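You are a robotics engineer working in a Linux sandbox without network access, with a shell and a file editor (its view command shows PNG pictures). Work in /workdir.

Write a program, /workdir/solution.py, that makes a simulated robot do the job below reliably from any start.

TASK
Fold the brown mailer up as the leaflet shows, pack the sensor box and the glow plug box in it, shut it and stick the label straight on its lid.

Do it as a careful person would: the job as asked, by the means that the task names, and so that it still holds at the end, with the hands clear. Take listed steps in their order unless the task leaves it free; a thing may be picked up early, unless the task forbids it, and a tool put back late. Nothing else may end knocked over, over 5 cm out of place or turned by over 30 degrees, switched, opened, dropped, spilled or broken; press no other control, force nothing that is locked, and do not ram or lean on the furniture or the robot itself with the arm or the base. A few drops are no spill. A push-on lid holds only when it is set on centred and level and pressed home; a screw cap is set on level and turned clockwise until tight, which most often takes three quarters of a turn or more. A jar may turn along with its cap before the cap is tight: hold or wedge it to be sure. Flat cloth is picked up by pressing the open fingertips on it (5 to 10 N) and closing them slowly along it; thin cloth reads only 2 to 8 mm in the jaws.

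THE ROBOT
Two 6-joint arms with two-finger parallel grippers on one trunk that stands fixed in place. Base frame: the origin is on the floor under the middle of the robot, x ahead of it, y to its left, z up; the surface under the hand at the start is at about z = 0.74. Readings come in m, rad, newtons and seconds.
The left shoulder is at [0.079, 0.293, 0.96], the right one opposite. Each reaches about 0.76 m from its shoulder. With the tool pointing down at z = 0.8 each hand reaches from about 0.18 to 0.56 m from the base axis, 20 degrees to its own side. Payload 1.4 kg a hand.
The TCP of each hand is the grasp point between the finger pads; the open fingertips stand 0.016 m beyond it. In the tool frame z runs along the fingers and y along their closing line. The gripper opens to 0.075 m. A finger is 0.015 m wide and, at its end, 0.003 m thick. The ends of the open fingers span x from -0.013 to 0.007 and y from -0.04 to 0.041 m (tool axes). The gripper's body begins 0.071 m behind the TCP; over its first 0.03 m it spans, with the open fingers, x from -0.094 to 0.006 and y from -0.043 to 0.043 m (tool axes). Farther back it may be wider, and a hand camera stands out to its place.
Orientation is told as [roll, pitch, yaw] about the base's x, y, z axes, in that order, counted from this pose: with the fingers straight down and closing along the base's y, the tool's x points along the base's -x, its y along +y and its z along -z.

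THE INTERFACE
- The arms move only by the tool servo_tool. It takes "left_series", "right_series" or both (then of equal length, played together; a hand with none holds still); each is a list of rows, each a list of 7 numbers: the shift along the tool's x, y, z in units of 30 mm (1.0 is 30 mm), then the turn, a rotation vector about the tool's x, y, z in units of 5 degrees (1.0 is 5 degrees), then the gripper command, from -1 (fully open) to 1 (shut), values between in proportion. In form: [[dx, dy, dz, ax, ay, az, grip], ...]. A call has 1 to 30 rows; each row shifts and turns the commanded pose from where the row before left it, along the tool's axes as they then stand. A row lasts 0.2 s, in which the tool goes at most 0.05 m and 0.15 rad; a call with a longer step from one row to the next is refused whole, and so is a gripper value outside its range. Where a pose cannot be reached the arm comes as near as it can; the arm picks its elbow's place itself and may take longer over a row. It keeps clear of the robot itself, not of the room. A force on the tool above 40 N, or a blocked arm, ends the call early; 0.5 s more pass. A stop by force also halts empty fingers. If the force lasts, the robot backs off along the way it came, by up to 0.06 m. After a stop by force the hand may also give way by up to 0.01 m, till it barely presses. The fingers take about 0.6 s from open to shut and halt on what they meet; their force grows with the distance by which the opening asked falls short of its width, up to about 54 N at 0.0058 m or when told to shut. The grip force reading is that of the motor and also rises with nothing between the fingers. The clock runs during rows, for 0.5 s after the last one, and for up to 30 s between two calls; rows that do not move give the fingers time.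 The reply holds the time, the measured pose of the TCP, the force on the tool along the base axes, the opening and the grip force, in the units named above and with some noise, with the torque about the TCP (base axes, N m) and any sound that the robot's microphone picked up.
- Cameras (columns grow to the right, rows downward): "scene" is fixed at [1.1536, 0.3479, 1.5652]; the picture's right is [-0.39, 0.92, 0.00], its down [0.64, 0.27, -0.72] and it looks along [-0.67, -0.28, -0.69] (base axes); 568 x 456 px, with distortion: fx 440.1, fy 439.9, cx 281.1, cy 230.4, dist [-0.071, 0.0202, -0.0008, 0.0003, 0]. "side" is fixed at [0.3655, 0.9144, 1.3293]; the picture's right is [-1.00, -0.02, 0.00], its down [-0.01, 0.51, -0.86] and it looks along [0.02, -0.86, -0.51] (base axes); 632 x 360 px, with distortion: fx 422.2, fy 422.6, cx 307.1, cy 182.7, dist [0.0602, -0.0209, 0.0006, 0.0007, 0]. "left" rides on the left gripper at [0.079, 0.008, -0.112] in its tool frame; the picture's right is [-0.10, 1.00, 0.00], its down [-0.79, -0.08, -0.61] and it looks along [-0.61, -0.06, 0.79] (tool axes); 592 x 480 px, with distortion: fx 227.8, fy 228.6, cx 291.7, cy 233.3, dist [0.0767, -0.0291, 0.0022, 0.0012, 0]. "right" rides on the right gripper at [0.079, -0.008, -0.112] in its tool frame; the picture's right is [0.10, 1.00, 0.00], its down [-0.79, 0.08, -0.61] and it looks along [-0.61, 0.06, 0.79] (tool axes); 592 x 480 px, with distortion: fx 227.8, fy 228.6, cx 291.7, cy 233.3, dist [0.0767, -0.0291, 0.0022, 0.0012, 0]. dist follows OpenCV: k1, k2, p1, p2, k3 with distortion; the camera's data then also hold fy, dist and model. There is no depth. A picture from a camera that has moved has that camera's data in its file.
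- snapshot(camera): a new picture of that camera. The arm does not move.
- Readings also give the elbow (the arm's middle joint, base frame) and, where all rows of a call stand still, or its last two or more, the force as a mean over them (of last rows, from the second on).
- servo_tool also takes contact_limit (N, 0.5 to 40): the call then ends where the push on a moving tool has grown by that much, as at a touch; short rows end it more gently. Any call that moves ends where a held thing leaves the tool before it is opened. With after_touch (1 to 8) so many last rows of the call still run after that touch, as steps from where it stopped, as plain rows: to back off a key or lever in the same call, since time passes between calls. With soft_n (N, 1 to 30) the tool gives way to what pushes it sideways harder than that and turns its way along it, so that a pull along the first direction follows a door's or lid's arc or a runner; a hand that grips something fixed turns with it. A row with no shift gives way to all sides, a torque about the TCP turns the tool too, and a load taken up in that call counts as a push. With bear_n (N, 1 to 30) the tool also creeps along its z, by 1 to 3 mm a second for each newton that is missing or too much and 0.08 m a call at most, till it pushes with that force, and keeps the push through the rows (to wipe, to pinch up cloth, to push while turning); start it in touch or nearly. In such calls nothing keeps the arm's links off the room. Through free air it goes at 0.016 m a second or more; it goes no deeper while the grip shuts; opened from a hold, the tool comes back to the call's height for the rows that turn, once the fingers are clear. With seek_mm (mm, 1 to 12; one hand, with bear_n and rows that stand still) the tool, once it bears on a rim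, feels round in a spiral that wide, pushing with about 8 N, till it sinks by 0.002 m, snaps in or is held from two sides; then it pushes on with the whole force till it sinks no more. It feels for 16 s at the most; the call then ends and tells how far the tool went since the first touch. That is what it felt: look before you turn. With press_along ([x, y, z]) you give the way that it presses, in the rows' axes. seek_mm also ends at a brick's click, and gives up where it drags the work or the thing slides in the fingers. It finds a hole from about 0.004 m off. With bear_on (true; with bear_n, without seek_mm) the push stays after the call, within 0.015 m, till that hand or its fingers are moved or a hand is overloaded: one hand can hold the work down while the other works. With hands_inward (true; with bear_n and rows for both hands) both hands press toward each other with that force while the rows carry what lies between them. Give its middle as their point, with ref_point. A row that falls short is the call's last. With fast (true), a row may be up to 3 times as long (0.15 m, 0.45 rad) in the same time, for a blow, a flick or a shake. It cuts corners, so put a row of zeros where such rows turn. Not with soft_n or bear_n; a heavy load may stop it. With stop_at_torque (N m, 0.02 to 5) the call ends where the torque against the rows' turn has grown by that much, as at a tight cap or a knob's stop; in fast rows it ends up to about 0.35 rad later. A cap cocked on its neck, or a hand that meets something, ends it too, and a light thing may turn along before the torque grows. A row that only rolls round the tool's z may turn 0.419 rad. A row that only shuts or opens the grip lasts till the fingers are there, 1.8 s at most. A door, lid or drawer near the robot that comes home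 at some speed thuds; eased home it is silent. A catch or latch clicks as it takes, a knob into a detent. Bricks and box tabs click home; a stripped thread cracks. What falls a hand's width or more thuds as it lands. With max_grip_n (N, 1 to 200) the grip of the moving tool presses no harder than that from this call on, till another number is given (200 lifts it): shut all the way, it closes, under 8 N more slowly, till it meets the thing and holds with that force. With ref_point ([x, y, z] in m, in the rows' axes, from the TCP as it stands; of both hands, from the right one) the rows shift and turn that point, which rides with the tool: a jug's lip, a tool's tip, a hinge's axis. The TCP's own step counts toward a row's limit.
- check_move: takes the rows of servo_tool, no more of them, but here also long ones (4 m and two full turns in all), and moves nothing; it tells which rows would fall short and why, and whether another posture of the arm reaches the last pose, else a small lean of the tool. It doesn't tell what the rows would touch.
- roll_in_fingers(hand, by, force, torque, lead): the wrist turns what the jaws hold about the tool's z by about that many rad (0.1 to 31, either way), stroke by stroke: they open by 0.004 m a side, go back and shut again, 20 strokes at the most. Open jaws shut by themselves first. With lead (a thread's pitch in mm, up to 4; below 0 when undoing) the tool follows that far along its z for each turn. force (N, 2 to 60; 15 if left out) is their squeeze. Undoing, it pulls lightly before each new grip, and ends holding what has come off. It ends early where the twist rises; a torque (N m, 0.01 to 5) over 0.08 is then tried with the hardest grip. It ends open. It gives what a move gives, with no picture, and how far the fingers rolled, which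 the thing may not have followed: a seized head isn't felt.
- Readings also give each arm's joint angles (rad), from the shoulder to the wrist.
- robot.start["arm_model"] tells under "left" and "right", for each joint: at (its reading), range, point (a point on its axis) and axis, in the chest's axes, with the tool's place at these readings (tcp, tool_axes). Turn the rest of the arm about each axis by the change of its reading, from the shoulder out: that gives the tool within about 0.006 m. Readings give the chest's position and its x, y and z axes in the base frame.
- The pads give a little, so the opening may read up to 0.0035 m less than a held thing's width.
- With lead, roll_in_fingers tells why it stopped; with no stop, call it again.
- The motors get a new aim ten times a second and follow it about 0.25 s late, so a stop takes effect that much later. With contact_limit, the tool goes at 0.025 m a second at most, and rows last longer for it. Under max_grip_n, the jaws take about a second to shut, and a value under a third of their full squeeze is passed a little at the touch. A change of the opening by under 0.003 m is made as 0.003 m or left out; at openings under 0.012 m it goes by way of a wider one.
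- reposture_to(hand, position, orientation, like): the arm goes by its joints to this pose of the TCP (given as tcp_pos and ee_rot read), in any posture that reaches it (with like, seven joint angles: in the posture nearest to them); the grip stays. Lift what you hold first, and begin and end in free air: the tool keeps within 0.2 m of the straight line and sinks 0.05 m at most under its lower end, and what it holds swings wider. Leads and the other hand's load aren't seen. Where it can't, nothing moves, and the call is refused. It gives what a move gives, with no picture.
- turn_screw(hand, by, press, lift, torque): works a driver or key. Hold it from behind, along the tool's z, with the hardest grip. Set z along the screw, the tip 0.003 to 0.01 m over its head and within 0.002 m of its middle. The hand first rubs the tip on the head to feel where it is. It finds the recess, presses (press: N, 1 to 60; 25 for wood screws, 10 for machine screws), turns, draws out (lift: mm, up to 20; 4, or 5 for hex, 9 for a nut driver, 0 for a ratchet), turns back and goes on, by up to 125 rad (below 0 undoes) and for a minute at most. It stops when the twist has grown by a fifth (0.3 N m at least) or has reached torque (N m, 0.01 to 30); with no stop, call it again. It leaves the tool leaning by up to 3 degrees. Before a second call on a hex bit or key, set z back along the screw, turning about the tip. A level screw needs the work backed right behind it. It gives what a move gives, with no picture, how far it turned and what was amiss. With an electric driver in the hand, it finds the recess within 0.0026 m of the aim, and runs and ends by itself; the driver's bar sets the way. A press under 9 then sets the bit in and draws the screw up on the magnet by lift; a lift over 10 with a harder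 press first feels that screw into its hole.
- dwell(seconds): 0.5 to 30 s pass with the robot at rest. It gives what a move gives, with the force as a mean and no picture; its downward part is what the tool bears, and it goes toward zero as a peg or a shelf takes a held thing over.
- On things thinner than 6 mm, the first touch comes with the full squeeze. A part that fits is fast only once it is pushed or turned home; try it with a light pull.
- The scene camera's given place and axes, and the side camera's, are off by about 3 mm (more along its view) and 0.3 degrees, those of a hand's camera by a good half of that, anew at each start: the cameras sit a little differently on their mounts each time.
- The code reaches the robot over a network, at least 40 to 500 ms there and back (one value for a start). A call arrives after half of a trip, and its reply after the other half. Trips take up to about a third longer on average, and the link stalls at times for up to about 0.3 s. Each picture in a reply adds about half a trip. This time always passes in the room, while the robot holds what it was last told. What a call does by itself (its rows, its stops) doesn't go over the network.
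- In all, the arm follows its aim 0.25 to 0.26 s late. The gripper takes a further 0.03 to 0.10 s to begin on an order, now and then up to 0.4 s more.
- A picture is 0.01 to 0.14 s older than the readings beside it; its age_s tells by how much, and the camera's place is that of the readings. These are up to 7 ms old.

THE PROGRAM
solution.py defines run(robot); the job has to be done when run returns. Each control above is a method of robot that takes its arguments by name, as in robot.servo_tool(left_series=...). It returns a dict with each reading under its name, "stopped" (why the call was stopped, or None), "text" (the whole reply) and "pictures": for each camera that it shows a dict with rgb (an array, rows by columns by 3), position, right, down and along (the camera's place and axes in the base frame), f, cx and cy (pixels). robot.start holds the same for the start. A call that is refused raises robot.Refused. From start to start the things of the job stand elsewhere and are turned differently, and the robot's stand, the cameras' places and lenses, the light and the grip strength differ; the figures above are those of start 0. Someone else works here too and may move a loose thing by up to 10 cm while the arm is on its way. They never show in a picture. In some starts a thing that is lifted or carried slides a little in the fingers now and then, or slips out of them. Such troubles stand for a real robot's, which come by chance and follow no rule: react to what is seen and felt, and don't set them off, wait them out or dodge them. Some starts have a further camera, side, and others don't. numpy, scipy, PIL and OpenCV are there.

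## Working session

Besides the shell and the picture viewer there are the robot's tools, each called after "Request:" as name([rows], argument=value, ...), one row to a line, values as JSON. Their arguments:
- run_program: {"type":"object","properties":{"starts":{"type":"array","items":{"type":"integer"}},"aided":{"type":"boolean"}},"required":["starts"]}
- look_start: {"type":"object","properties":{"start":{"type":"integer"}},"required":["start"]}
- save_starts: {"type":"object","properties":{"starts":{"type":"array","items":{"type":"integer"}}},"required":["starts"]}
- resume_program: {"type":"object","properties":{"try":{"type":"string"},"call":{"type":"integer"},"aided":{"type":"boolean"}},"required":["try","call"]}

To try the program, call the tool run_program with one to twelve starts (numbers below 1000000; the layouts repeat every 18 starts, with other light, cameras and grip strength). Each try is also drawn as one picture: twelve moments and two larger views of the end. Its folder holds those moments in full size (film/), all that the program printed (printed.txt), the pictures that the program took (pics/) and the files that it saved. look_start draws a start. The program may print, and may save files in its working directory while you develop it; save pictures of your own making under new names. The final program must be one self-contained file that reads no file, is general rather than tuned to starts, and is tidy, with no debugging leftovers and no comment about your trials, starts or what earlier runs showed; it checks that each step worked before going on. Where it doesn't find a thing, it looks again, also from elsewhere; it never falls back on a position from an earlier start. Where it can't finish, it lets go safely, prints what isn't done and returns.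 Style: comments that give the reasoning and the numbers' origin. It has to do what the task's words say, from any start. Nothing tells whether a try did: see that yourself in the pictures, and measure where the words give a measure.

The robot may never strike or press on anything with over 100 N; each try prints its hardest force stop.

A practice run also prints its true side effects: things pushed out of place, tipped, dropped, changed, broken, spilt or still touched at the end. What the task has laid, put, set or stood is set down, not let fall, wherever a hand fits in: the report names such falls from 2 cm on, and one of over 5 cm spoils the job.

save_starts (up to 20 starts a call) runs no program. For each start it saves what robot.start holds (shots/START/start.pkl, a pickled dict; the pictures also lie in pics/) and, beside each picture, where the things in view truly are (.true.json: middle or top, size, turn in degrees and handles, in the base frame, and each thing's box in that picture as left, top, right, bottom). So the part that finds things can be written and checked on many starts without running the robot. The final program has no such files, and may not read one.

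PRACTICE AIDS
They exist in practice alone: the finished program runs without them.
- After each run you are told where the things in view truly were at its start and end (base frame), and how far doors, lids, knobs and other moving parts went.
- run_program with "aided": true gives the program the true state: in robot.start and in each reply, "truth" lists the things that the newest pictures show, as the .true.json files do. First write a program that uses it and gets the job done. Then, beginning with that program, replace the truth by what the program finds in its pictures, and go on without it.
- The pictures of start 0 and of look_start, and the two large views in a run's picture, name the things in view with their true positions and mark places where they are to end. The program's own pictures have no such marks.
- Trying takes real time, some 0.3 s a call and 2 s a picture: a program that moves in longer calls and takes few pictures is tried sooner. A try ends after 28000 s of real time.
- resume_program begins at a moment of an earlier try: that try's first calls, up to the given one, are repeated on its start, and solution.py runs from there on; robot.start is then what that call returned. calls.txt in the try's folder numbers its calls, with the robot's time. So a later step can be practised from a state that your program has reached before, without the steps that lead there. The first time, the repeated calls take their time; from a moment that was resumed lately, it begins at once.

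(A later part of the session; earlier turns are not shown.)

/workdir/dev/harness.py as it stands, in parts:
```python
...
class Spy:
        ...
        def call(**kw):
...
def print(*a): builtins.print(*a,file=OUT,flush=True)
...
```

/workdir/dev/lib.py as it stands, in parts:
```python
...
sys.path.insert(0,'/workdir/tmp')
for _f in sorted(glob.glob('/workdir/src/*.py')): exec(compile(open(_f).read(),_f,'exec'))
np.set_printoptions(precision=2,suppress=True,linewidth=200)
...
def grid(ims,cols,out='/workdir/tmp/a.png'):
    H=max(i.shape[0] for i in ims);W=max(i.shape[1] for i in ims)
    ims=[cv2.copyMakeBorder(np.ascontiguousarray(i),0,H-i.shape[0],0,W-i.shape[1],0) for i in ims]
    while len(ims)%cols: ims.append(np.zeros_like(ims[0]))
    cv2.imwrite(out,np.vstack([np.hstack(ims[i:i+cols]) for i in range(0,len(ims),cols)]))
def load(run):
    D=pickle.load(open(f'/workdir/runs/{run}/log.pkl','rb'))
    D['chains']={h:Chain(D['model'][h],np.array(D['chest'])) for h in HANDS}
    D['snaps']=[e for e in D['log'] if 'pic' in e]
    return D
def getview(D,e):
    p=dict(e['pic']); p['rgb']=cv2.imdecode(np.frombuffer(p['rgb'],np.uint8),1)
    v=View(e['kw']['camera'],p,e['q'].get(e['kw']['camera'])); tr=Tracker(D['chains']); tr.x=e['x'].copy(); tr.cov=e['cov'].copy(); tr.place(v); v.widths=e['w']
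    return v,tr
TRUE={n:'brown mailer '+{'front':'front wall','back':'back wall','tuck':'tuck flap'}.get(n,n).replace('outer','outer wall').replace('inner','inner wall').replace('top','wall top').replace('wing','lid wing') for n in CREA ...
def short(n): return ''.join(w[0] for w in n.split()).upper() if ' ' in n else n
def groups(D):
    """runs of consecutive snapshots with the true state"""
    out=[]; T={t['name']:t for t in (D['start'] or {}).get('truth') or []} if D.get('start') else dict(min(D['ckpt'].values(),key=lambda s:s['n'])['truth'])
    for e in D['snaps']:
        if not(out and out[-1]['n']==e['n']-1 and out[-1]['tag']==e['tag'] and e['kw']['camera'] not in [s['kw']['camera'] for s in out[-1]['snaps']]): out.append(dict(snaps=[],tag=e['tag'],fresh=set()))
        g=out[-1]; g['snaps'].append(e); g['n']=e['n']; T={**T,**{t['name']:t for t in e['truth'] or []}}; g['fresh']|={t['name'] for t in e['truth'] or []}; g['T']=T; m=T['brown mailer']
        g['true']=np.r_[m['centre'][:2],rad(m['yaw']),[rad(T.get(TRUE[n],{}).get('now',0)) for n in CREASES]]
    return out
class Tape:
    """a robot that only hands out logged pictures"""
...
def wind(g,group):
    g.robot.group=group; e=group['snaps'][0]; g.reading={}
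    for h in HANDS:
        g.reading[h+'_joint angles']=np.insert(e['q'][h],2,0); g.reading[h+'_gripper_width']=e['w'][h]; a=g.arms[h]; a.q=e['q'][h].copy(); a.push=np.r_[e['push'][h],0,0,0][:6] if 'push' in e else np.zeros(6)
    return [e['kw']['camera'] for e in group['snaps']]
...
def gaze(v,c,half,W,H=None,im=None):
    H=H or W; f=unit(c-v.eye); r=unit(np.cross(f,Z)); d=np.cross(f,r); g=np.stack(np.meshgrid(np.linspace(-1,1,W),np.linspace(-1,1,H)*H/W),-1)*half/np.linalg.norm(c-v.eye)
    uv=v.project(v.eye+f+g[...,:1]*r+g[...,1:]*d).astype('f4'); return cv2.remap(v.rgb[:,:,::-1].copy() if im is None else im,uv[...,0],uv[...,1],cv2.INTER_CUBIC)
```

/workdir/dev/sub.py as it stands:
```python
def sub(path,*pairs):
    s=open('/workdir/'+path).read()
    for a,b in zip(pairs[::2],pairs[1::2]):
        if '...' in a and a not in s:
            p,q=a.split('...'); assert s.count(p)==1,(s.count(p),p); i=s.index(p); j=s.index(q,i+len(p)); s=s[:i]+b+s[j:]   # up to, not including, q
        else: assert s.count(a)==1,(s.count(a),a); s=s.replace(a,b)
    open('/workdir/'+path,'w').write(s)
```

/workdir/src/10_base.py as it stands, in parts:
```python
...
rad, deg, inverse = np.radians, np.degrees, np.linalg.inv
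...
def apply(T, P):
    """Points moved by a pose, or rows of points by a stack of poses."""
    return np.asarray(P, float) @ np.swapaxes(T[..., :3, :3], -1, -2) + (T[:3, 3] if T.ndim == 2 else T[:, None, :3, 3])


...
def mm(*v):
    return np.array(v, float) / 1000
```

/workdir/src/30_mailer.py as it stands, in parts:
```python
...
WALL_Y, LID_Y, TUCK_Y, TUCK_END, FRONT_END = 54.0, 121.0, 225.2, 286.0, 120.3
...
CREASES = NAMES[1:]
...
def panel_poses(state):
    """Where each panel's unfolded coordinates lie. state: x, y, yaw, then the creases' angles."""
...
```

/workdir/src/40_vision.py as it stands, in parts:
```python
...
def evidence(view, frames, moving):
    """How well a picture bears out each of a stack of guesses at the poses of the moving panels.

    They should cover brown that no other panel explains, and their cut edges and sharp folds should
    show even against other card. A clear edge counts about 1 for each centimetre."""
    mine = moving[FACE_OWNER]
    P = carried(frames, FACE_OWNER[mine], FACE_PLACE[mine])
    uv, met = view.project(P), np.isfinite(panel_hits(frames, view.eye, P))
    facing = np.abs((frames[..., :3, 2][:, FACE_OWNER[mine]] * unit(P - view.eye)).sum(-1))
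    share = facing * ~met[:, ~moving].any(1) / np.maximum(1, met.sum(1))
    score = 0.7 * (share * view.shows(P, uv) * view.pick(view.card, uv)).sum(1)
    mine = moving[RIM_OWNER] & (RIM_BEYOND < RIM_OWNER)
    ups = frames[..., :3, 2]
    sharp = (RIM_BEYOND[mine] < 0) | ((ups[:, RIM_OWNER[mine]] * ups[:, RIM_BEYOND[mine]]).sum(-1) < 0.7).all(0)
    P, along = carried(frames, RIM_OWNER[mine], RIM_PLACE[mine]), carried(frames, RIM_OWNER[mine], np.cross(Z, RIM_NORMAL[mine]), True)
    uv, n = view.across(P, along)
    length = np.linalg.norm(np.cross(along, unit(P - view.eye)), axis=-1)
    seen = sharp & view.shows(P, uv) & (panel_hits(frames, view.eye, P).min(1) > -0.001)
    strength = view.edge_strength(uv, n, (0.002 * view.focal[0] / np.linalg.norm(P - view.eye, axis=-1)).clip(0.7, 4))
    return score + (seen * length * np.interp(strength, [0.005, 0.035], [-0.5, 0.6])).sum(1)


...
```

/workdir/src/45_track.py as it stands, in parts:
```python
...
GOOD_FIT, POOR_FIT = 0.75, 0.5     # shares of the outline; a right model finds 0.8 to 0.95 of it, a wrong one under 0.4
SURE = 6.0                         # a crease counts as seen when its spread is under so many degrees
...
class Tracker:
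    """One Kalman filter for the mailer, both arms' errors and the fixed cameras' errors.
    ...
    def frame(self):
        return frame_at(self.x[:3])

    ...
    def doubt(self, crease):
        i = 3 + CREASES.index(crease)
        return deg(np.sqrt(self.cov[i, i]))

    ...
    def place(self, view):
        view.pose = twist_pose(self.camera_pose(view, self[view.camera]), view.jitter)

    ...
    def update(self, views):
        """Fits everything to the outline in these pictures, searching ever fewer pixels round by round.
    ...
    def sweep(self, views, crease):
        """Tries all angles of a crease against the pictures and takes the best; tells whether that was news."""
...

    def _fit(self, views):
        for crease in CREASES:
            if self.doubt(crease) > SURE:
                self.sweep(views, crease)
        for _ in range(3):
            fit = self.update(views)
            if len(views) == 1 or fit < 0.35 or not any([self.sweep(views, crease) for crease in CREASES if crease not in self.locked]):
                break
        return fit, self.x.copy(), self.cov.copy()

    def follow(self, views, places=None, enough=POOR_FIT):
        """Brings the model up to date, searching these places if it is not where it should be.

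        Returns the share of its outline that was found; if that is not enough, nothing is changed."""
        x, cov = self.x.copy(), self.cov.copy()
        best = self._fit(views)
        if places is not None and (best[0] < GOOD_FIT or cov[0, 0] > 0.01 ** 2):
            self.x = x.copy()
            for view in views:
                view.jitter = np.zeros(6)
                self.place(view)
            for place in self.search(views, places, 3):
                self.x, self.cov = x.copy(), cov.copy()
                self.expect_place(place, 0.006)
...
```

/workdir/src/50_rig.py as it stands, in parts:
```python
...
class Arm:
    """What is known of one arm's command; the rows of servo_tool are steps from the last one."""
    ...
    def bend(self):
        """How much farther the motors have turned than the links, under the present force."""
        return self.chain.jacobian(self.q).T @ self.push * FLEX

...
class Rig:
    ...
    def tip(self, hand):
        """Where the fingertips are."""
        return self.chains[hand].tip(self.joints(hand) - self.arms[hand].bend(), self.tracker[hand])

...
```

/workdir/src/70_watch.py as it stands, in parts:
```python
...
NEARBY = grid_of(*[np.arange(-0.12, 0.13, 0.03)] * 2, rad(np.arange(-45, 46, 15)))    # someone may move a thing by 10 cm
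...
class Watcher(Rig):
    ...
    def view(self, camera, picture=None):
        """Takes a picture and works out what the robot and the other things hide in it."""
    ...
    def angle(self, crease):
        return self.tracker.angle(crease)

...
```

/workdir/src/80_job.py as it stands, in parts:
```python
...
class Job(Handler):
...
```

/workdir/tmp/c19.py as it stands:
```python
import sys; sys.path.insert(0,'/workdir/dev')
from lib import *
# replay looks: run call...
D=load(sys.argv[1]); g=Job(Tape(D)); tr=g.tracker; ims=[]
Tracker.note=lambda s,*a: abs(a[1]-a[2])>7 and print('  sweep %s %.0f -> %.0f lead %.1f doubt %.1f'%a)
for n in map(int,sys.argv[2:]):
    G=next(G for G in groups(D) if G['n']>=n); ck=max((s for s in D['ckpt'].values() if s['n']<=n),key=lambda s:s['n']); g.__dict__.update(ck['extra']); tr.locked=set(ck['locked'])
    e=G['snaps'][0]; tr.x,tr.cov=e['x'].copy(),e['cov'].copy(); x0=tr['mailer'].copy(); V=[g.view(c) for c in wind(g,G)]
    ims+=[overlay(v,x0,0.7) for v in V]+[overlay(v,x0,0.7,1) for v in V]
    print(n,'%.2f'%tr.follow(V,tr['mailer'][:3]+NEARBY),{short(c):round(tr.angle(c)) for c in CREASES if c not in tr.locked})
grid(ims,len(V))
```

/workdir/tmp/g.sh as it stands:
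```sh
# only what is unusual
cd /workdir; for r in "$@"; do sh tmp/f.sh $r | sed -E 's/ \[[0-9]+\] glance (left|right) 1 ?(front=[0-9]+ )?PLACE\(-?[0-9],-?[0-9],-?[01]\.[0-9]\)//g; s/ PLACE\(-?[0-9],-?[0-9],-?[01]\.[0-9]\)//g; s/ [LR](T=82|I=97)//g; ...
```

```bash
cd /workdir; cut -c1-170 runs/067_start112/full.txt | sed 's/  */ /g'
```

```text
[781 t=1024] look 0.95 (371,58,-105) front=90 back=91 tuck=41 LFE=90 LBE=90 LW=98 LO=90 LT=82 LI=97 RFE=90 RBE=90 RW=91 RO=90 RT=82 RI=97 
[783 t=1028] glance left 1 PLACE(-0,-7,0.2)
[793 t=1037] off [ 2.1 -1.9 1.1] F [0. 0. 0.] w74 back=90 lid=-1 tuck=41 LW=97 RW=94 0
[797 t=1039] off [-0.3 -1.5 0.9] F [-0.8 0.4 -0.7] w74 back=90 lid=-1 tuck=41 LW=97 RW=94 0
[801 t=1040] off [ 1. -0.1 -0.2] F [-0.9 0.6 -0.9] w74 back=90 lid=-1 tuck=41 LW=97 RW=94 0
[805 t=1042] off [ 0.7 0.9 -3.5] F [-1.2 0.7 -1. ] w74 back=90 lid=-0 tuck=43 LW=97 RW=94 0
[809 t=1044] off [ 0.7 0.9 -2.2] F [-0.8 0.4 -0.3] w74 back=90 lid=-0 tuck=43 LW=97 RW=94 0
[813 t=1045] off [-1.6 1.8 3.6] F [-0.6 0.2 0.2] w74 back=90 lid=2 tuck=45 LW=97 RW=94 0
[817 t=1047] off [-0.9 1.9 3. ] F [-0.6 0.1 -0.3] w74 back=90 lid=6 tuck=53 LW=97 RW=94 0
[821 t=1048] off [-1.3 -0.3 2.1] F [-0.9 -0. -0.8] w74 back=91 lid=6 tuck=55 LW=97 RW=94 0
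[825 t=1050] off [0.3 0.1 1.8] F [-0.9 0.1 -1.1] w74 back=91 lid=8 tuck=60 LW=97 RW=94 0
[829 t=1052] off [-0.4 0.2 -0.1] F [-1.3 0.2 -1.6] w74 back=91 lid=10 tuck=65 LW=97 RW=94 0
[833 t=1053] off [-1. 1.8 0.6] F [-1.2 0.1 -1.5] w74 back=91 lid=13 tuck=67 LW=97 RW=94 0
[837 t=1055] off [-1.2 0.9 1.9] F [-0.9 -0.1 -1.4] w74 back=91 lid=16 tuck=69 LW=97 RW=94 0
[841 t=1056] off [-1.8 -0.5 1.4] F [-0.9 -0.2 -1.6] w74 back=91 lid=17 tuck=73 LW=97 RW=94 0
[845 t=1058] off [-0.9 -0.7 1.7] F [-0.7 -0.1 -1.7] w74 back=91 lid=18 tuck=77 LW=97 RW=94 0
[849 t=1060] off [-0.7 -0.2 1.7] F [-0.9 0.1 -2.1] w74 back=91 lid=7 tuck=72 LW=97 RW=94 0
[853 t=1062] off [-2.4 2.7 8. ] F [-1.1 0.3 -2.6] w74 back=91 lid=6 tuck=72 LW=97 RW=94 0
[857 t=1063] off [-1.7 2.7 6. ] F [-1.8 0.6 -4.4] w74 back=91 lid=6 tuck=78 LW=97 RW=94 0
[861 t=1065] off [-0.8 3.2 6.7] F [-2.3 0.7 -5.7] w74 back=90 lid=5 tuck=94 LW=97 RW=94 0
[865 t=1066] off [-0.9 3.4 6.1] F [-3.2 0.9 -7.4] w74 back=90 lid=5 tuck=97 LW=97 RW=94 0
[869 t=1068] off [-1.1 7. 8.6] F [-3.9 0.9 -8.8] w74 back=88 lid=-2 tuck=109 LW=97 RW=94 0
[873 t=1070] off [-1.3 6.7 8.7] F [-4.2 0.5 -9. ] w74 back=88 lid=-2 tuck=109 LW=97 RW=94 0
[877 t=1072] off [-2.9 11.5 10.9] F [-4.4 0.2 -9. ] w75 back=88 lid=-11 tuck=115 LW=97 RW=94 0
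[881 t=1073] off [-2.6 11.7 9.6] F [-4.4 -0.6 -9. ] w75 back=88 lid=-11 tuck=115 LW=97 RW=94 0
[881 t=1073] tuck 13 l off[0.8 0.4 2.2] F[ 0. 0. -20.] r off[-2.6 11.7 9.6] F[-4.4 -0.6 -9. ] w2.7/74.6 | (371,65,-105) lid=-11 tuck=115 LT=79 LI=101 RW=94
[885 t=1075] off [-7.6 14.8 19.9] F [-4.3 -1.4 -8.9] w50 back=88 lid=-5 tuck=115 LW=97 RW=94 0
[889 t=1078] off [-12.5 -14. 14.3] F [-4.2 -1.6 -8.9] w47 back=88 lid=21 tuck=115 LW=97 RW=94 0
[893 t=1080] off [-10.4 -38.1 -10.6] F [-3.7 1.1 -9.2] w46 back=88 lid=33 tuck=115 LW=97 RW=94 0
[897 t=1082] off [ 16.3 8.7 -17.7] F [-1.9 5.8 -7.9] w43 back=88 lid=13 tuck=68 LW=97 RW=94 0
[901 t=1084] off [ 12.1 5.9 -16.6] F [-1.3 2.8 -3.6] w43 back=88 lid=13 tuck=68 LW=97 RW=94 0
[905 t=1085] off [ 2.7 2.2 -5. ] F [-0.2 0.1 0.8] w43 back=88 lid=13 tuck=68 LW=97 RW=94 0
[905 t=1085] tuck l off[-32.9 -24.1 -54. ] F[ 0. 0. -20.] r off[2.7 2.2 -5. ] F[-0.2 0.1 0.8] w3.8/43.3 | (412,44,-90) lid=13 tuck=68
[909 t=1087] off [-2.3 -0.7 9.2] F [ 0.5 -0.9 2.4] w43 back=90 lid=13 tuck=68 LW=97 RW=94 0
[913 t=1089] off [-1.3 -0.7 1.5] F [-0.8 0.6 -0.5] w40 back=90 lid=13 tuck=68 LW=97 RW=94 0
[917 t=1091] off [-1.1 0.1 -0.2] F [-0.9 0.9 -0.9] w40 back=90 lid=13 tuck=68 LW=97 RW=94 0
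[921 t=1093] off [-0.4 -0.4 1.3] F [-0.6 0.7 -0.6] w37 back=90 lid=13 tuck=68 LW=97 RW=94 0
[925 t=1094] off [-2.3 -0.1 -0.2] F [-0.7 1. -1. ] w34 back=90 lid=13 tuck=68 LW=97 RW=94 0
[929 t=1097] off [-1.4 -0.7 -1.7] F [-0.3 0.7 -0.7] w28 back=90 lid=13 tuck=68 LW=97 RW=94 0
[929 t=1097] pinch l off[-32.9 -24.1 -54. ] F[ 0. 0. -20.] r off[-1.4 -0.7 -1.7] F[-0.3 0.7 -0.7] w3.8/28.3 | 
[933 t=1101] off [ 18.8 -14.6 -32.5] F [ 0. 0. -11.] w44 back=90 lid=13 tuck=68 LW=97 RW=94 0
[933 t=1101] shut l off[-32.9 -24.1 -54. ] F[ 0. 0. -20.] r off[18.8 -14.6 -32.5] F[ 0. 0. -11.] w3.8/43.7 | 
[938 t=1132] off [ 1.4 -2.8 -0.4] F [0. 0. 0.] w44 back=90 lid=13 tuck=68 LW=97 RW=94 0
[943 t=1135] look 0.87 (410,39,-89) tuck=65 LW=90 LT=82 LI=97 !LW=90(97)
== ckpt end call 943 t=1135
```

```bash
cd /workdir && cat > tmp/c20.py <<'E'
import sys; sys.path.insert(0,'/workdir/dev')
from lib import *
# run x,y,z half W cams call... : zoom on a point of the mailer's frame
D=load(sys.argv[1]); p=mm(*map(float,sys.argv[2].split(','))); half=float(sys.argv[3])/1e3; W=int(sys.argv[4]); cams=sys.argv[5].split(','); ims=[]
for c in cams:
  for n in map(int,sys.argv[6:]):
    e=min((e for e in D['snaps'] if e['kw']['camera']==c),key=lambda e:abs(e['n']-n+0.9)); v,tr=getview(D,e)
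    im=gaze(v,apply(tr.frame,p),half,W); cv2.putText(im,str(e['n']),(3,14),0,0.5,(0,0,255)); ims.append(im)
grid(ims,len(sys.argv[6:]))
E
python3 tmp/c20.py 067_start112 20,10,160 120 330 scene,side,left 845 853 861 881
```

```text
(no output)
```

View /workdir/tmp/a.png

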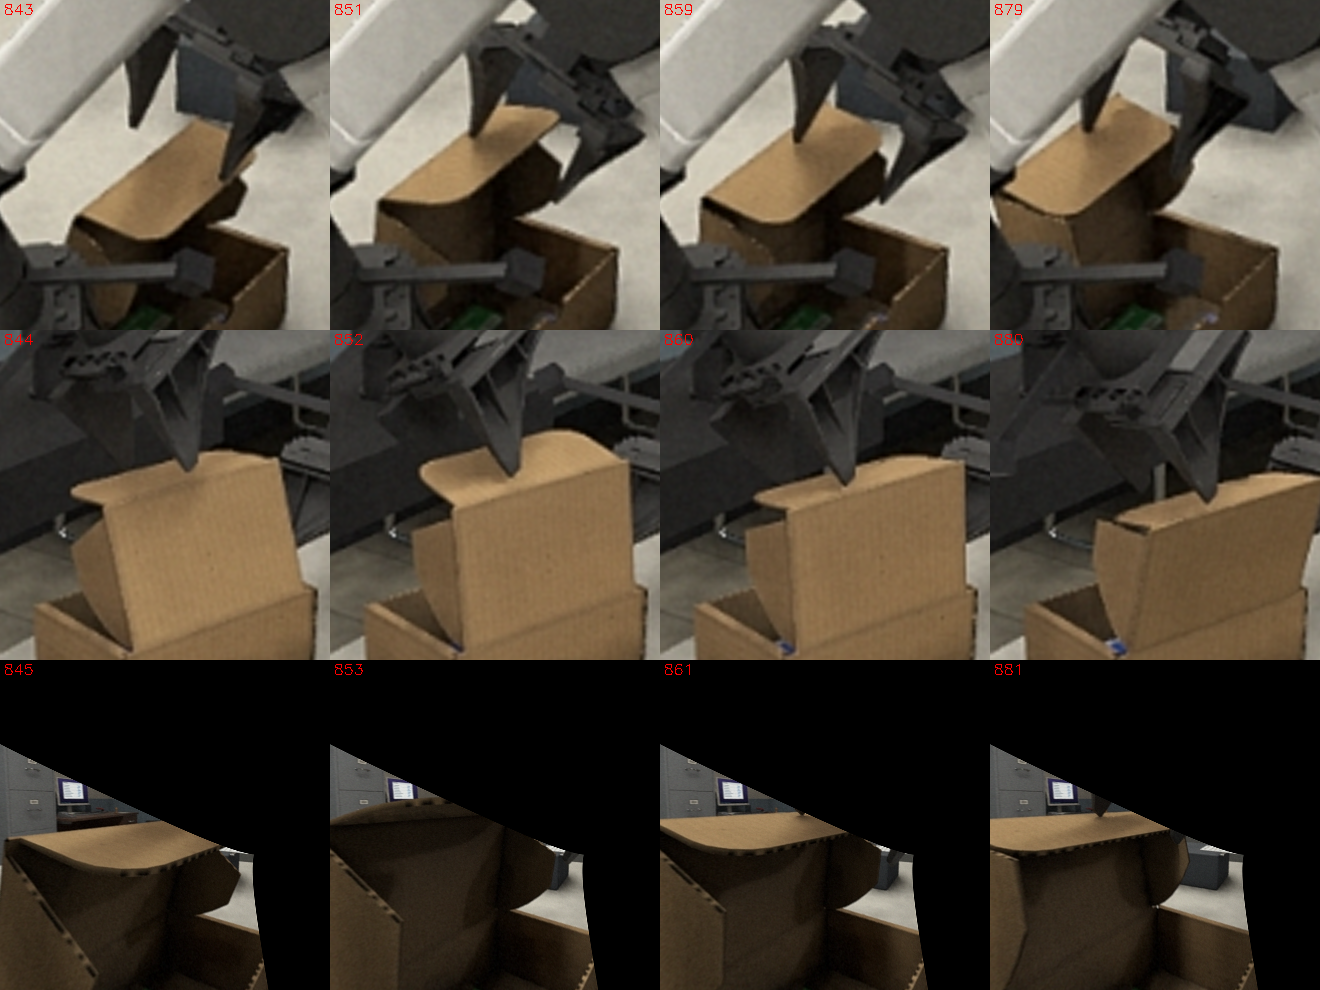

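```bash
cd /workdir && cat > tmp/c21.py <<'E'
import sys; sys.path.insert(0,'/workdir/dev')
from lib import *
D=load(sys.argv[1]); h='right'
for G in groups(D):
    if G['tag']!='film': continue
    e=G['snaps'][0]; tr=Tracker(D['chains']); tr.x=e['x'].copy(); x=G['true'].copy(); x[:3]=tr.x[:3]; P=panel_poses(x)
    arm=Arm(D['chains'][h],e['qd'][h]); arm.push=e['push'][h]; T=D['chains'][h].tip(e['q'][h]-arm.bend(),tr[h]); w=e['w'][h]
    ac=T[:3,1]*np.sign(T[:3,1]@tr.frame[:3,1]); f=apply(inverse(P['tuck']),T[:3,3]-ac*w/2)*1e3; b=apply(inverse(P['lid']),T[:3,3]+ac*w/2)*1e3
    F=P['tuck'][:3,:3].T@arm.push[:3]
    print(G['n'],'lid %.0f tuck %.0f'%tuple(deg(x[3+CREASES.index(c)]) for c in('lid','tuck')),'front x %.0f r %.1f off %.1f'%(f[0],f[1]-TUCK_Y,-f[2]),'| hind below crease %.0f behind %.0f'%(TUCK_Y-b[1],-b[2]),'| F along %.1f normal %.1f'%(F[1],F[2]),'w %.0f'%(w*1e3))
E
python3 tmp/c21.py 067_start112 | head -20; grep -n "def \|^class " dev/bench.py | cut -c1-150; ls tmp/*.py | tr '\n' ' '
```

```text
793 lid -1 tuck 41 front x 17 r 46.2 off 17.6 | hind below crease -49 behind 57 | F along 0.0 normal 0.0 w 74
797 lid -1 tuck 41 front x 15 r 45.6 off 17.5 | hind below crease -49 behind 57 | F along -0.8 normal 0.1 w 74
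801 lid -1 tuck 41 front x 16 r 43.9 off 17.9 | hind below crease -48 behind 58 | F along -1.1 normal 0.1 w 74
805 lid -0 tuck 43 front x 16 r 39.7 off 6.2 | hind below crease -35 behind 52 | F along -1.2 normal 0.2 w 74
809 lid -0 tuck 43 front x 16 r 40.6 off 7.0 | hind below crease -36 behind 52 | F along -0.4 normal -0.1 w 74
813 lid 2 tuck 45 front x 13 r 46.1 off 5.7 | hind below crease -35 behind 45 | F along 0.0 normal -0.3 w 74
817 lid 6 tuck 53 front x 14 r 48.0 off 6.1 | hind below crease -28 behind 39 | F along -0.2 normal 0.2 w 74
821 lid 6 tuck 55 front x 14 r 48.8 off 6.2 | hind below crease -27 behind 37 | F along -0.3 normal 0.7 w 74
825 lid 8 tuck 60 front x 15 r 49.2 off 6.7 | hind below crease -23 behind 34 | F along -0.5 normal 1.0 w 74
829 lid 10 tuck 65 front x 15 r 48.9 off 6.1 | hind below crease -19 behind 31 | F along -0.6 normal 1.5 w 74
833 lid 13 tuck 67 front x 14 r 48.9 off 6.3 | hind below crease -17 behind 30 | F along -0.4 normal 1.5 w 74
837 lid 16 tuck 69 front x 14 r 49.8 off 6.5 | hind below crease -16 behind 29 | F along 0.0 normal 1.4 w 74
841 lid 17 tuck 73 front x 13 r 54.5 off 5.1 | hind below crease -15 behind 22 | F along 0.2 normal 1.6 w 74
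845 lid 18 tuck 77 front x 14 r 58.6 off 5.6 | hind below crease -15 behind 17 | F along 0.3 normal 1.7 w 74
849 lid 7 tuck 72 front x 14 r 81.9 off -35.7 | hind below crease -10 behind -17 | F along -0.5 normal 2.1 w 74
853 lid 6 tuck 72 front x 12 r 80.3 off -40.1 | hind below crease -10 behind -18 | F along -0.8 normal 2.5 w 74
857 lid 6 tuck 78 front x 13 r 84.1 off -33.4 | hind below crease -8 behind -19 | F along -1.0 normal 4.3 w 74
861 lid 5 tuck 94 front x 14 r 88.4 off -11.7 | hind below crease -4 behind -17 | F along 0.2 normal 5.7 w 74
865 lid 5 tuck 97 front x 14 r 89.0 off -8.1 | hind below crease -3 behind -17 | F along 0.7 normal 7.4 w 74
869 lid -2 tuck 109 front x 13 r 89.5 off 3.8 | hind below crease -1 behind -17 | F along 1.5 normal 8.7 w 74
8:def S(v): return ' '.join('%.6g'%x for x in np.ravel(v))
9:def Q(R): return S(Rotation.from_matrix(R).as_quat()[[3,0,1,2]])
10:def slab(rows,s): return np.array([(x,s*y,z) for z,x0,x1,t in rows for x in (x0,x1) for y in (0,t)])/1000
12:def xml(place,boxes,P):
14:    def mesh(name,V,extra): A.append(f'<mesh name="{name}" vertex="{S(V)}"/>'); return f'<geom type="mesh" mesh="{name}" {extra}/>'
15:    def panel(n):
60:class Bench:
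62:    def __init__(s,place=(0.37,0,-90),angles={},boxes={},**P):
74:    def latch(s):
81:    def crease(s):
87:    def body(s,n): b=s.d.body(n); return pose(b.xpos,b.xmat.reshape(3,3))
88:    def tick(s):
95:    def wait(s,t):
97:    def read(s):
103:    def servo_tool(s,max_grip_n=None,contact_limit=None,**kw):
120:    def dwell(s,seconds): s.wait(seconds); return s.read()
121:    def contacts(s,least=0.3):
126:    def note(s):
129:    def state(s):
131:    def text(s):
134:    def shot(s,label='',az=0,el=30,span=0.44,size=(360,270)):
158:    def save(s): return dict(d=copy.copy(s.d),spring=s.m.qpos_spring.copy(),k=s.m.jnt_stiffness.copy(),fr=s.m.actuator_forcerange.copy(),py=copy.d
159:    def load(s,st):
161:class BJob(Job):
163:    def glance(s,h): s.look()
164:    def find_box(s,n): s.look()
165:    def find_label(s): s.labelled=True
166:    def look(s,*a,**k):
173:    def trace(s,label,az=None,el=30):
178:def start(*a,**k):
180:def keep(b,g,name): pickle.dump((b.save(),{h:{k:v for k,v in a.__dict__.items() if k!='chain'} for h,a in g.arms.items()},g.tracker.x,g.reading,b.
181:def again(name):
187:def trial(b,cols=4):
tmp/an1.py tmp/an2.py tmp/an3.py tmp/an4.py tmp/an5.py tmp/avg.py tmp/b1.py tmp/b2.py tmp/b3.py tmp/b4.py tmp/b5.py tmp/b6.py tmp/c1.py tmp/c10.py tmp/c11.py tmp/c12.py tmp/c13.py tmp/c14.py tmp/c15.py tmp/c16.py tmp/c17.py tmp/c18.py tmp/c19.py tmp/c2.py tmp/c20.py tmp/c21.py tmp/c3.py tmp/c4.py tmp/c6.py tmp/c7.py tmp/c8.py tmp/c9.py tmp/e.py tmp/g1.py tmp/lay.py tmp/mont.py tmp/p1.py tmp/p2.py tmp/p3.py tmp/p4.py tmp/r1.py tmp/r2.py tmp/r3.py tmp/s1.py tmp/s2.py tmp/s3.py tmp/s4.py tmp/s5.py tmp/s6.py tmp/s7.py tmp/s8.py tmp/t1.py tmp/t2.py tmp/t3.py tmp/t4.py tmp/t5.py tmp/t6.py tmp/truth.py 
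```

```bash
cd /workdir && for f in runs/0[3-6]*/full.txt runs/0[3-5]*/printed.txt; do grep -H -E "^\[[0-9]+ t=[0-9]+\] (tuck|pinch)" $f 2>/dev/null | sed -E 's#runs/##; s#/(full|printed).txt##; s/l off\[[^]]*\] F\[[^]]*\]//; s/ +/ /g; s/ t=[0-9]+//; s/ [LR][A-Z]+=[0-9]+//g; s/\([-0-9,]+\)//' | cut -c1-150; done | tail -90
```

```text
060_start2:[535] pinched 30.6 w8.7/12.3 |
060_start2:[803] tuck 8 r off[0.2 -2.1 1. ] F[0.1 0.3 -0.9] w1.3/74.6 | back=91 lid=11 tuck=92
060_start2:[812] tuck r off[-2.3 1.8 1.7] F[-0.3 0.3 -4. ] w1.3/44.7 | lid=31 tuck=115
060_start2:[821] pinch r off[3.2 -1.4 -3.2] F[0. 0.3 -0.8] w1.3/29.1 | lid=69 tuck=108
060_start7:[481] pinched 42.1 w16.4/2.5 |
060_start7:[641] pinched 45.0 w8.8/17.8 | TILT 1 z 0.743
060_start7:[992] tuck 18 r off[0.6 -2.3 -1.4] F[-0.4 1.1 -2.6] w1.5/73.5 | back=91 lid=13 tuck=101
060_start7:[997] tuck r off[-2. -1.4 0.8] F[-1.6 0.7 -5.3] w1.3/44.5 | lid=32 tuck=115
060_start7:[1006] pinch r off[2.3 -1.1 -3.6] F[-0.3 1.7 -1.3] w1.5/28.1 |  lid=70 tuck=106
062_start21:[438] pinched 41.1 w18.2/2.3 | 
062_start21:[594] pinched 41.7 w8.7/19.1 | 
062_start21:[866] tuck 20 r off[1.2 -0.1 2.7] F[-0.7 0.9 -1.5] w2.1/73.6 |
062_start21:[871] tuck r off[-1.7 -2.2 -0.4] F[-2.6 1.6 -5.6] w1.8/45.3 | 
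062_start21:[878] pinch r off[0.3 0.6 -0.1] F[0.8 0.3 -1. ] w1.8/29.4 | 
062_start24:[406] pinched 15.5 w10.5/2.4 | 
062_start24:[559] pinched 46.3 w8.9/18.4 | 
063_start32:[477] pinched 50.2 w17.0/2.5 | 
063_start32:[633] pinched 47.2 w8.8/18.2 | 
063_start32:[930] tuck 22 r off[0.1 1.8 2. ] F[0.5 1. -1.1] w2.0/74.5 | 
063_start32:[935] tuck r off[-0.7 1.5 1.8] F[-0.7 0.8 -3.8] w2.0/44.7 | 
063_start32:[942] pinch r off[0.3 -1.3 -0.1] F[0.1 0.5 -0.6] w2.0/29.0 | 
065_start104:[398] pinched 52.0 w16.8/2.3 | 
065_start104:[549] pinched 50.1 w8.6/17.6 | 
065_start104:[822] tuck 12 r off[-0.1 -1.1 1.6] F[-0.7 0.3 -1.1] w1.3/74.5 | 
065_start104:[829] tuck r off[-3.2 5.5 8.2] F[1.9 -1.1 -6.3] w1.3/58.4 | 
065_start104:[836] pinch r off[-0.8 0.7 2.2] F[-1.6 1.3 -0. ] w1.3/28.6 | 
065_start42:[361] pinched 52.6 w16.9/2.5 | 
065_start42:[521] pinched 47.2 w8.7/17.9 | 
065_start42:[809] tuck 12 r off[0. -2.7 0.4] F[0.9 0. -0.2] w2.5/74.4 | 
065_start42:[814] tuck r off[0.3 -0.1 2.8] F[-1.5 1.5 -5.2] w2.5/45.8 | 
065_start42:[821] pinch r off[1.3 0.2 2.1] F[0.4 -1.7 1.3] w2.5/28.9 | 
066_start100:[416] pinched 39.2 w17.6/2.5 | 
066_start100:[557] pinched 49.6 w8.6/18.4 | 
066_start100:[846] tuck 21 r off[0.1 -1.2 1.6] F[0.1 0.9 -1.1] w2.2/73.4 |
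066_start100:[853] tuck r off[-1.6 -0. 3.2] F[-1.4 1.8 -5.7] w2.2/43.9 | 
066_start100:[862] pinch r off[2.5 -0.2 -2.6] F[-0.1 0.4 -0.1] w2.2/30.6 | 
066_start112:[400] pinched 9.7 w9.5/2.5 | 
066_start112:[539] pinched 40.4 w8.7/18.6 | 
066_start112:[813] tuck 10 r off[-2.2 12.9 9.3] F[-4.6 -1.4 -8.8] w2.7/74.6 | 
066_start112:[819] tuck r off[-13.3 0.7 16.2] F[-1.6 3. -9.4] w2.6/43.1 | 
066_start112:[825] pinch r off[0.6 0.7 -1.1] F[-0.5 1.2 -0.9] w3.8/27.9 | 
066_start116:[347] pinched 50.2 w16.7/2.5 | 
066_start116:[477] pinched 43.9 w8.6/17.8 | 
066_start117:[409] pinched 48.6 w16.1/2.5 | 
066_start117:[541] pinched 51.0 w8.7/17.0 | 
066_start117:[546] pinched 8.2 w8.7/10.6 | 
066_start117:[552] pinched 3.9 w8.7/9.4 | 
066_start117:[821] tuck 22 r off[-0.5 -0.5 0.6] F[1. 0.8 -1. ] w1.4/73.6 | 
066_start117:[824] tuck r off[-0.5 -2. -0.7] F[0.7 1.4 -1.8] w1.4/43.7 | 
066_start117:[830] pinch r off[2.5 0.1 0.2] F[1.3 0.9 -1.1] w1.4/30.6 | 
067_start112:[881] tuck 13 r off[-2.6 11.7 9.6] F[-4.4 -0.6 -9. ] w2.7/74.6 |  lid=-11 tuck=115
067_start112:[905] tuck r off[2.7 2.2 -5. ] F[-0.2 0.1 0.8] w3.8/43.3 |  lid=13 tuck=68
067_start112:[929] pinch r off[-1.4 -0.7 -1.7] F[-0.3 0.7 -0.7] w3.8/28.3 | 
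030_start1:[294] pinch w0 r off[-0.1 6.3 4.2] F[0.3 -0.6 -0.4] w0 |  front=74 back=76 lid=-14 tuck=20 LFE=-22 LBE=-25
031_start1:[294] pinch w0 r off[0.7 3. 6.6] F[1. -0.6 -1.9] w9 |  front=75 back=77 lid=-14 tuck=20 LFE=-22 LBE=-25
032_start1:[290] pinch r off[-2.3 2.7 14. ] F[1. -0. -4.2] w12 | front=75
032_start1:[292] pinch r off[-0.6 2.1 13. ] F[1. -0. -4.2] w8 | back=78
034_start1:[288] pinch |
034_start1:[291] pinch | back=78
035_start1:[309] pinch | front=86
035_start1:[312] pinch |
035_start1:[315] pinch | 
036_start1:[302] pinch |
036_start1:[305] pinch | 
036_start1:[308] pinch | 
036_start1:[311] pinch |
042_start1:[439] pinched w9 r off[-0. -3. -4.1] F[ 0. 0. -25.] w9 |
043_start1:[435] pinched 46.4 w16.9/8.6 |  front=88 back=88 lid=-14 tuck=20 RW=-1
043_start1:[441] pinched 6.0 w9.4/8.6 | 
044_start1:[583] pinched w2.6/18.2 | lid=-10
044_start1:[622] pinched w17.7/2.6 | front=89 lid=-11 tuck=48 TILT 1 z 0.742
045_start1:[652] tuck r off[-0.8 2.2 2.4] F[0.6 -0.6 1. ] w0.0/73.3 |  front=89 back=91 lid=18 tuck=69
045_start1:[659] tuck r off[1.6 0.3 -0. ] F[-0.4 0.9 -0.7] w0.0/73.6 | lid=10 tuck=93
045_start1:[661] tuck r off[1.3 -2.2 0.8] F[-0.7 0.9 -0.8] w0.0/73.6 | tuck=97
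045_start1:[664] tuck r off[1.9 -0.4 -1.7] F[-1.6 2.7 -2. ] w0.0/73.6 | lid=4 tuck=110
045_start1:[666] pinch r off[1. 3.3 12.2] F[-1.6 2.7 -2. ] w0.0/62.1 | lid=9 tuck=115
045_start1:[668] pinch r off[3.9 2.9 17.7] F[-1.6 2.7 -2. ] w0.0/40.8 | lid=23
045_start1:[670] pinch r off[7.1 -2.7 6.7] F[-1.6 2.7 -2. ] w0.0/26.0 | lid=42
046_start1:[652] tuck r off[0.2 2.5 2.4] F[0.6 -0.8 1.2] w0.0/73.3 |  front=89 back=91 lid=18 tuck=66
046_start1:[658] tuck r off[0.1 -3.2 -4.2] F[0.2 0.2 0.3] w0.0/73.6 | lid=36 tuck=84
046_start1:[660] tuck r off[0.6 -2.1 0.1] F[0.4 0.4 1. ] w0.0/73.6 | lid=35 tuck=95
046_start1:[663] tuck r off[0.7 -1.5 1.9] F[-0.1 2.5 -0.1] w0.0/73.3 | lid=33 tuck=114
046_start1:[665] pinch r off[1.6 -3.5 1.5] F[-0.1 2.5 -0.1] w0.0/60.3 | lid=40 tuck=115
046_start1:[667] pinch r off[2.7 -2.8 2.4] F[-0.1 2.5 -0.1] w0.0/40.3 |  lid=55 tuck=110
046_start1:[669] pinch r off[3.3 -2.8 0.9] F[-0.1 2.5 -0.1] w0.0/26.0 | lid=67 tuck=109
047_start1:[649] tuck r off[-1.2 0.7 1.5] F[0.7 -1.3 1.3] w0.0/74.4 |  back=91 lid=20 tuck=64
047_start1:[655] tuck r off[-0.8 -1.2 0.4] F[1.1 -0.3 1. ] w0.0/74.4 | lid=36 tuck=82
047_start1:[657] tuck r off[0.2 -1.7 1. ] F[1.1 0.2 0.6] w0.0/74.4 | tuck=92
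047_start1:[660] tuck r off[0.3 -1.8 -0.5] F[0.5 2.8 -0.6] w0.0/74.4 | tuck=112
048_start1:[689] pinched [ 480. -327. 823.] -93.0 1 [0.815, 0.831] off [-0.7 -1.8 4.6] w 0.3
```

```bash
cd /workdir && cat > tmp/e.py <<'E'
import sys; sys.path.insert(0,'/workdir/dev')
from sub import sub
sub('src/40_vision.py','''    share = facing * ~met[:, ~moving].any(1) / np.maximum(1, met.sum(1))
''','''    # Each point counts by the patch of picture that it covers, or a far guess would outscore a near one.
    distance = np.linalg.norm(P - view.eye, axis=-1)
    share = facing * ((np.median(distance) / distance) ** 2).clip(0.2, 6) * ~met[:, ~moving].any(1) / np.maximum(1, met.sum(1))
''')
E
cp -r src bak/src066; python3 tmp/c19.py 066_start116 551; python3 tmp/e.py; python3 tmp/c19.py 066_start116 551; ls dev; sed -n 1,40p dev/replay.py 2>/dev/null
```

```text
  sweep back 89 -> 47 lead 10.6 doubt 1.2
551 0.77 {'front': 89, 'back': 47, 'lid': 1, 'tuck': 15, 'LW': 1, 'RW': -1}
551 0.98 {'front': 89, 'back': 89, 'lid': 0, 'tuck': 15, 'LW': 0, 'RW': -1}
base0.py
bench.py
build.py
drags.py
drift.py
dry.py
e1.py
e2.py
e3.py
e4.py
e5.py
e6.py
e7.py
e8.py
e9.py
fit0.py
flow.py
gaze.py
harness.py
kin.py
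lib.py
mont.py
off.py
old_rig.txt
pics.py
reach.py
rel.py
replay.py
search.py
show.py
strokes.py
sub.py
vis0.py
x10.py
x11.py
x12.py
x13.py
x8.py
x9.py
x9a.py
x9b.py
"""Tracks a logged run from its pictures alone and compares with the truth."""
import sys,time,re; sys.path.insert(0,'/workdir/dev')
from lib import *
def outcome(w):
    side=w.split()[2]
    if 'lifting' in w: return {w[12:-12]:12}
    if 'the back wall' in w: return {'back':82,'lid':-2,'left back ear':-8,'right back ear':-8}
    if 'the front wall' in w: return {'front':87,'left front ear':-11,'right front ear':-11}
    if 'folding' in w: return {w[12:]:86 if 'ear' in w else 96}
    if 'rolling' in w: return {side+' outer':90,side+' top':82,side+' inner':97}
    if 'bending' in w: return dict(tuck=50)
    if 'shutting' in w: return dict(lid=91,tuck=88)
    return {}
def replay(run,show=(),verbose=True,last=1e9):
    D=load(run); g=Job(Tape(D)); tr=g.tracker; ends={}; step=None; n=None; bad=False
    for l in open(f'/workdir/runs/{run}/full.txt'):
        l=l.strip()
        if l.startswith('=='):
            if step and n and not bad: ends[n]=step
            step=l[3:].strip(); n=None; bad=False
        elif step and l.startswith(step+':'): bad=True
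        m=re.match(r'\[(\d+) t=\d+\] look',l)
        if m and not(step and 'label' in step and 'label' in l and n and 0): n=int(m[1])
    notes=[]; tr.note=lambda c,a,b,lead,d:(d>SURE or abs(a-b)>7) and notes.append(f'{short(c)}:{a:.0f}>{b:.0f}/{lead:.0f}')
    V=[g.view(c,p) for c,p in D['start']['pictures'].items() if c!='side' or not os.environ.get('NOSIDE')]
    f=tr.follow([v for v in V if v.camera not in HANDS],grid_of(np.arange(.22,.6,.04),np.arange(-.2,.3,.04),rad(np.arange(-180,180,20))))
    for v in V:
        if v.camera in HANDS: tr.follow([v])
    ims=[]; E=[]; t0=time.time(); fits=[]; was=''
    for G in groups(D):
        if G['tag'] not in('look','glance','') or G['n']>last: continue
        cams=[c for c in wind(g,G) if c!='side' or not os.environ.get('NOSIDE')]; true_things(g,G['T']); e=G['snaps'][0]; notes.clear(); w=ends.get(G['n'],'')
        if G['tag']=='look':
            if e['cov'][0,0]>0.005**2: tr.expect_place(e['x'][:3],0.02 if e['cov'][0,0]>1e-4 else 0.006)
            for c,a in (outcome(w) if w else {}).items(): tr.expect(c,a)
            tr.loosen(0.004,2.5)
        elif G['tag']: tr.loosen(0.0015,1)
        V=[g.view(c) for c in cams]; f=tr.follow(V,tr.x[:3]+grid_of(*[np.arange(-.12,.13,.03)]*2,rad(np.arange(-45,46,15))) if len(V)>2 else None)
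        x=G['true']; d=tr['mailer']-x; d[2]=wrap(d[2]); d[3:]*=[TRUE[c] in G['fresh'] for c in CREASES]
        if 'rolling' in w and x[3+CREASES.index(w.split()[2]+' inner')]>rad(90):
```

```bash
cd /workdir && sed -i "s#glob.glob('/workdir/src/\*.py')#glob.glob('/workdir/'+os.environ.get('SRC','src')+'/*.py')#" dev/lib.py && cat > tmp/c22.py <<'E'
import sys; sys.path.insert(0,'/workdir/dev')
from lib import *
# every look of these runs from its logged prior, against the truth
E=[];N=0
for run in sys.argv[1:]:
    D=load(run); g=Job(Tape(D)); tr=g.tracker
    for G in groups(D):
        if G['tag']!='look' or len(G['snaps'])<3: continue
        n=G['n']; ck=max((s for s in D['ckpt'].values() if s['n']<n),key=lambda s:s['n'],default=None)
        if ck is None: continue
        g.__dict__.update(ck['extra']); tr.locked=set(ck['locked']); e=G['snaps'][0]
        for drop in ('','side')[:len(G['snaps'])-2]:
            tr.x,tr.cov=e['x'].copy(),e['cov'].copy(); V=[g.view(c) for c in wind(g,G) if c!=drop]; f=tr.follow(V,tr['mailer'][:3]+NEARBY); N+=1
            d={c:(tr.angle(c),deg(a),tr.doubt(c)) for c,a in zip(CREASES,G['true'][3:]) if TRUE[c] in G['fresh'] and c not in tr.locked and 'top' not in c}
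            E+=[a-b for a,b,_ in d.values() if b>5]; bad=[f'{short(c)}={a:.0f}({b:.0f})~{s:.0f}' for c,(a,b,s) in d.items() if abs(a-b)>11]
            if bad or f<0.75: print(run,n,drop and 'noside','%.2f'%f,*bad,flush=True)
print(N,'looks rms %.2f'%np.sqrt(np.mean(np.square(E))),'>6: %.3f'%np.mean(np.abs(E)>6))
E
R="063_start32 065_start104 065_start42 066_start100 066_start112 066_start117"; export OMP_NUM_THREADS=1; (SRC=bak/src066 timeout 560 python3 tmp/c22.py $R > tmp/o1.txt 2>&1 &) ; timeout 560 python3 tmp/c22.py $R > tmp/o2.txt 2>&1; sleep 5; cat tmp/o1.txt; echo; cat tmp/o2.txt
```

```text
063_start32 846  0.94 RW=84(96)~3
063_start32 846 noside 0.94 RW=84(96)~3
063_start32 883  0.94 LW=79(95)~6
063_start32 950  0.99 LW=77(95)~1
065_start42 780  0.90 LW=84(98)~1
065_start42 780 noside 0.90 LW=85(98)~2
066_start100 656 noside 0.62 back=11(89)~1
066_start100 669 noside 0.57 back=15(89)~1
066_start100 700 noside 0.66 back=14(89)~2
066_start100 765 noside 0.94 RW=86(98)~3
066_start100 800  0.84 LW=8(97)~1
066_start112 450 noside 0.93 RFE=77(90)~3
066_start112 718  0.93 RW=80(95)~6
066_start117 424  0.90 LI=88(99)~3
066_start117 424 noside 0.87 LI=88(99)~3
066_start117 769 noside 0.92 LW=85(97)~6
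406 looks rms 5.22 >6: 0.067

063_start32 846  0.94 RW=84(96)~3
063_start32 846 noside 0.94 RW=84(96)~3
063_start32 883  0.94 LW=79(95)~6
063_start32 950  0.99 LW=77(95)~1
065_start42 780  0.90 LW=84(98)~1
065_start42 780 noside 0.90 LW=85(98)~2
066_start100 765 noside 0.94 RW=86(98)~3
066_start100 800  0.84 LW=8(97)~1
066_start100 800 noside 0.92 LW=61(97)~2
066_start112 450 noside 0.93 RFE=77(90)~3
066_start112 718  0.93 RW=80(95)~6
066_start117 424  0.90 LI=88(99)~3
066_start117 424 noside 0.87 LI=88(99)~3
066_start117 769 noside 0.92 LW=85(97)~6
406 looks rms 3.87 >6: 0.066
```

```bash
cd /workdir && python3 tmp/c19.py 066_start100 799
```

```text
  sweep left wing 96 -> 15 lead 4.8 doubt 12.3
  sweep left wing 15 -> 6 lead -9.8 doubt 3.3
799 0.84 {'front': 88, 'back': 92, 'lid': -3, 'tuck': 42, 'LW': 8, 'RW': 89}
```

View /workdir/tmp/a.png

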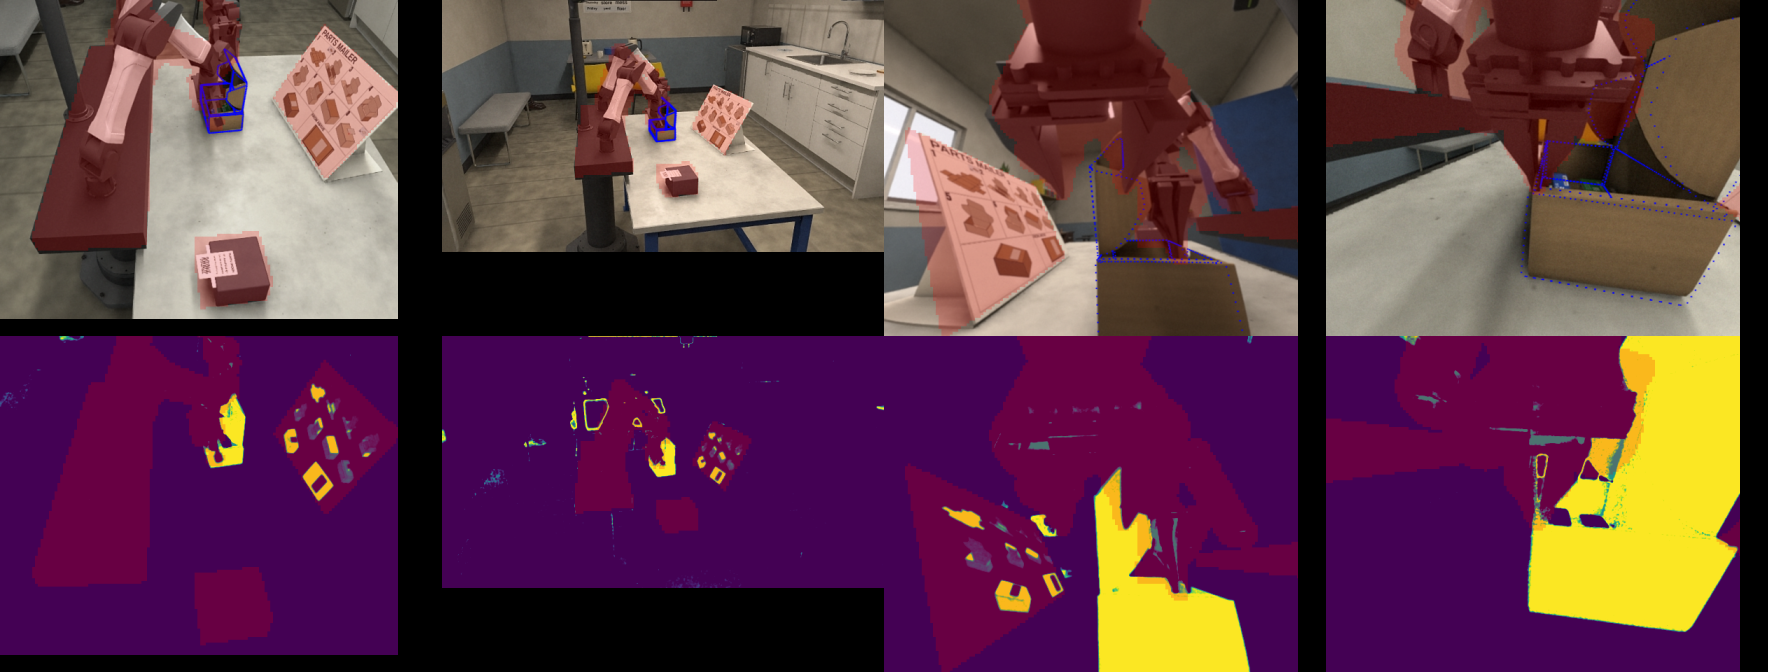

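```bash
cd /workdir && cat > tmp/e.py <<'E'
import sys; sys.path.insert(0,'/workdir/dev')
from sub import sub
sub('src/45_track.py','    def _fit(self, views):...    def follow','''    def _fit(self, views):
        """Sweeps and fine fits in turn; returns the share of the outline found, the state and its covariance."""
        x, cov = self.x.copy(), self.cov
        unsure = [3 + i for i, crease in enumerate(CREASES) if self.doubt(crease) > SURE]
        if unsure and self.update(views) > POOR_FIT:    # a sweep needs the rest of the model within 2 mm
            self.x[unsure] = x[unsure]
            x = self.x
        self.x, self.cov = x, cov
        for view in views:
            self.place(view)
        for i in unsure:
            self.sweep(views, CREASES[i - 3])
        kept = (0,)
        for _ in range(3):
            fit = self.update(views)
            if fit < kept[0] - 0.04:                    # the last sweep has misled
                break
            kept = fit, self.x.copy(), self.cov.copy()
            if len(views) == 1 or fit < 0.35 or not any([self.sweep(views, crease) for crease in CREASES if crease not in self.locked]):
                break
        return kept

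''')
E
python3 tmp/e.py; export OMP_NUM_THREADS=1; (timeout 560 python3 tmp/c22.py 063_start32 065_start104 065_start42 > tmp/o1.txt 2>&1 &) ; timeout 560 python3 tmp/c22.py 066_start100 066_start112 066_start117 > tmp/o2.txt 2>&1; sleep 5; cat tmp/o1.txt; echo; cat tmp/o2.txt
```

```text
063_start32 846 noside 0.93 RW=76(96)~4
063_start32 883  0.94 LW=77(95)~5
063_start32 950  0.99 LW=77(95)~1
065_start42 176 noside 0.92 LFE=12(0)~2
065_start42 780 noside 0.90 LW=85(98)~2
188 looks rms 2.74 >6: 0.040

066_start112 755  0.95 LW=76(97)~3
066_start117 424  0.90 LI=88(99)~3
066_start117 424 noside 0.87 LI=88(99)~3
066_start117 769 noside 0.92 LW=83(97)~9
218 looks rms 2.76 >6: 0.063
```

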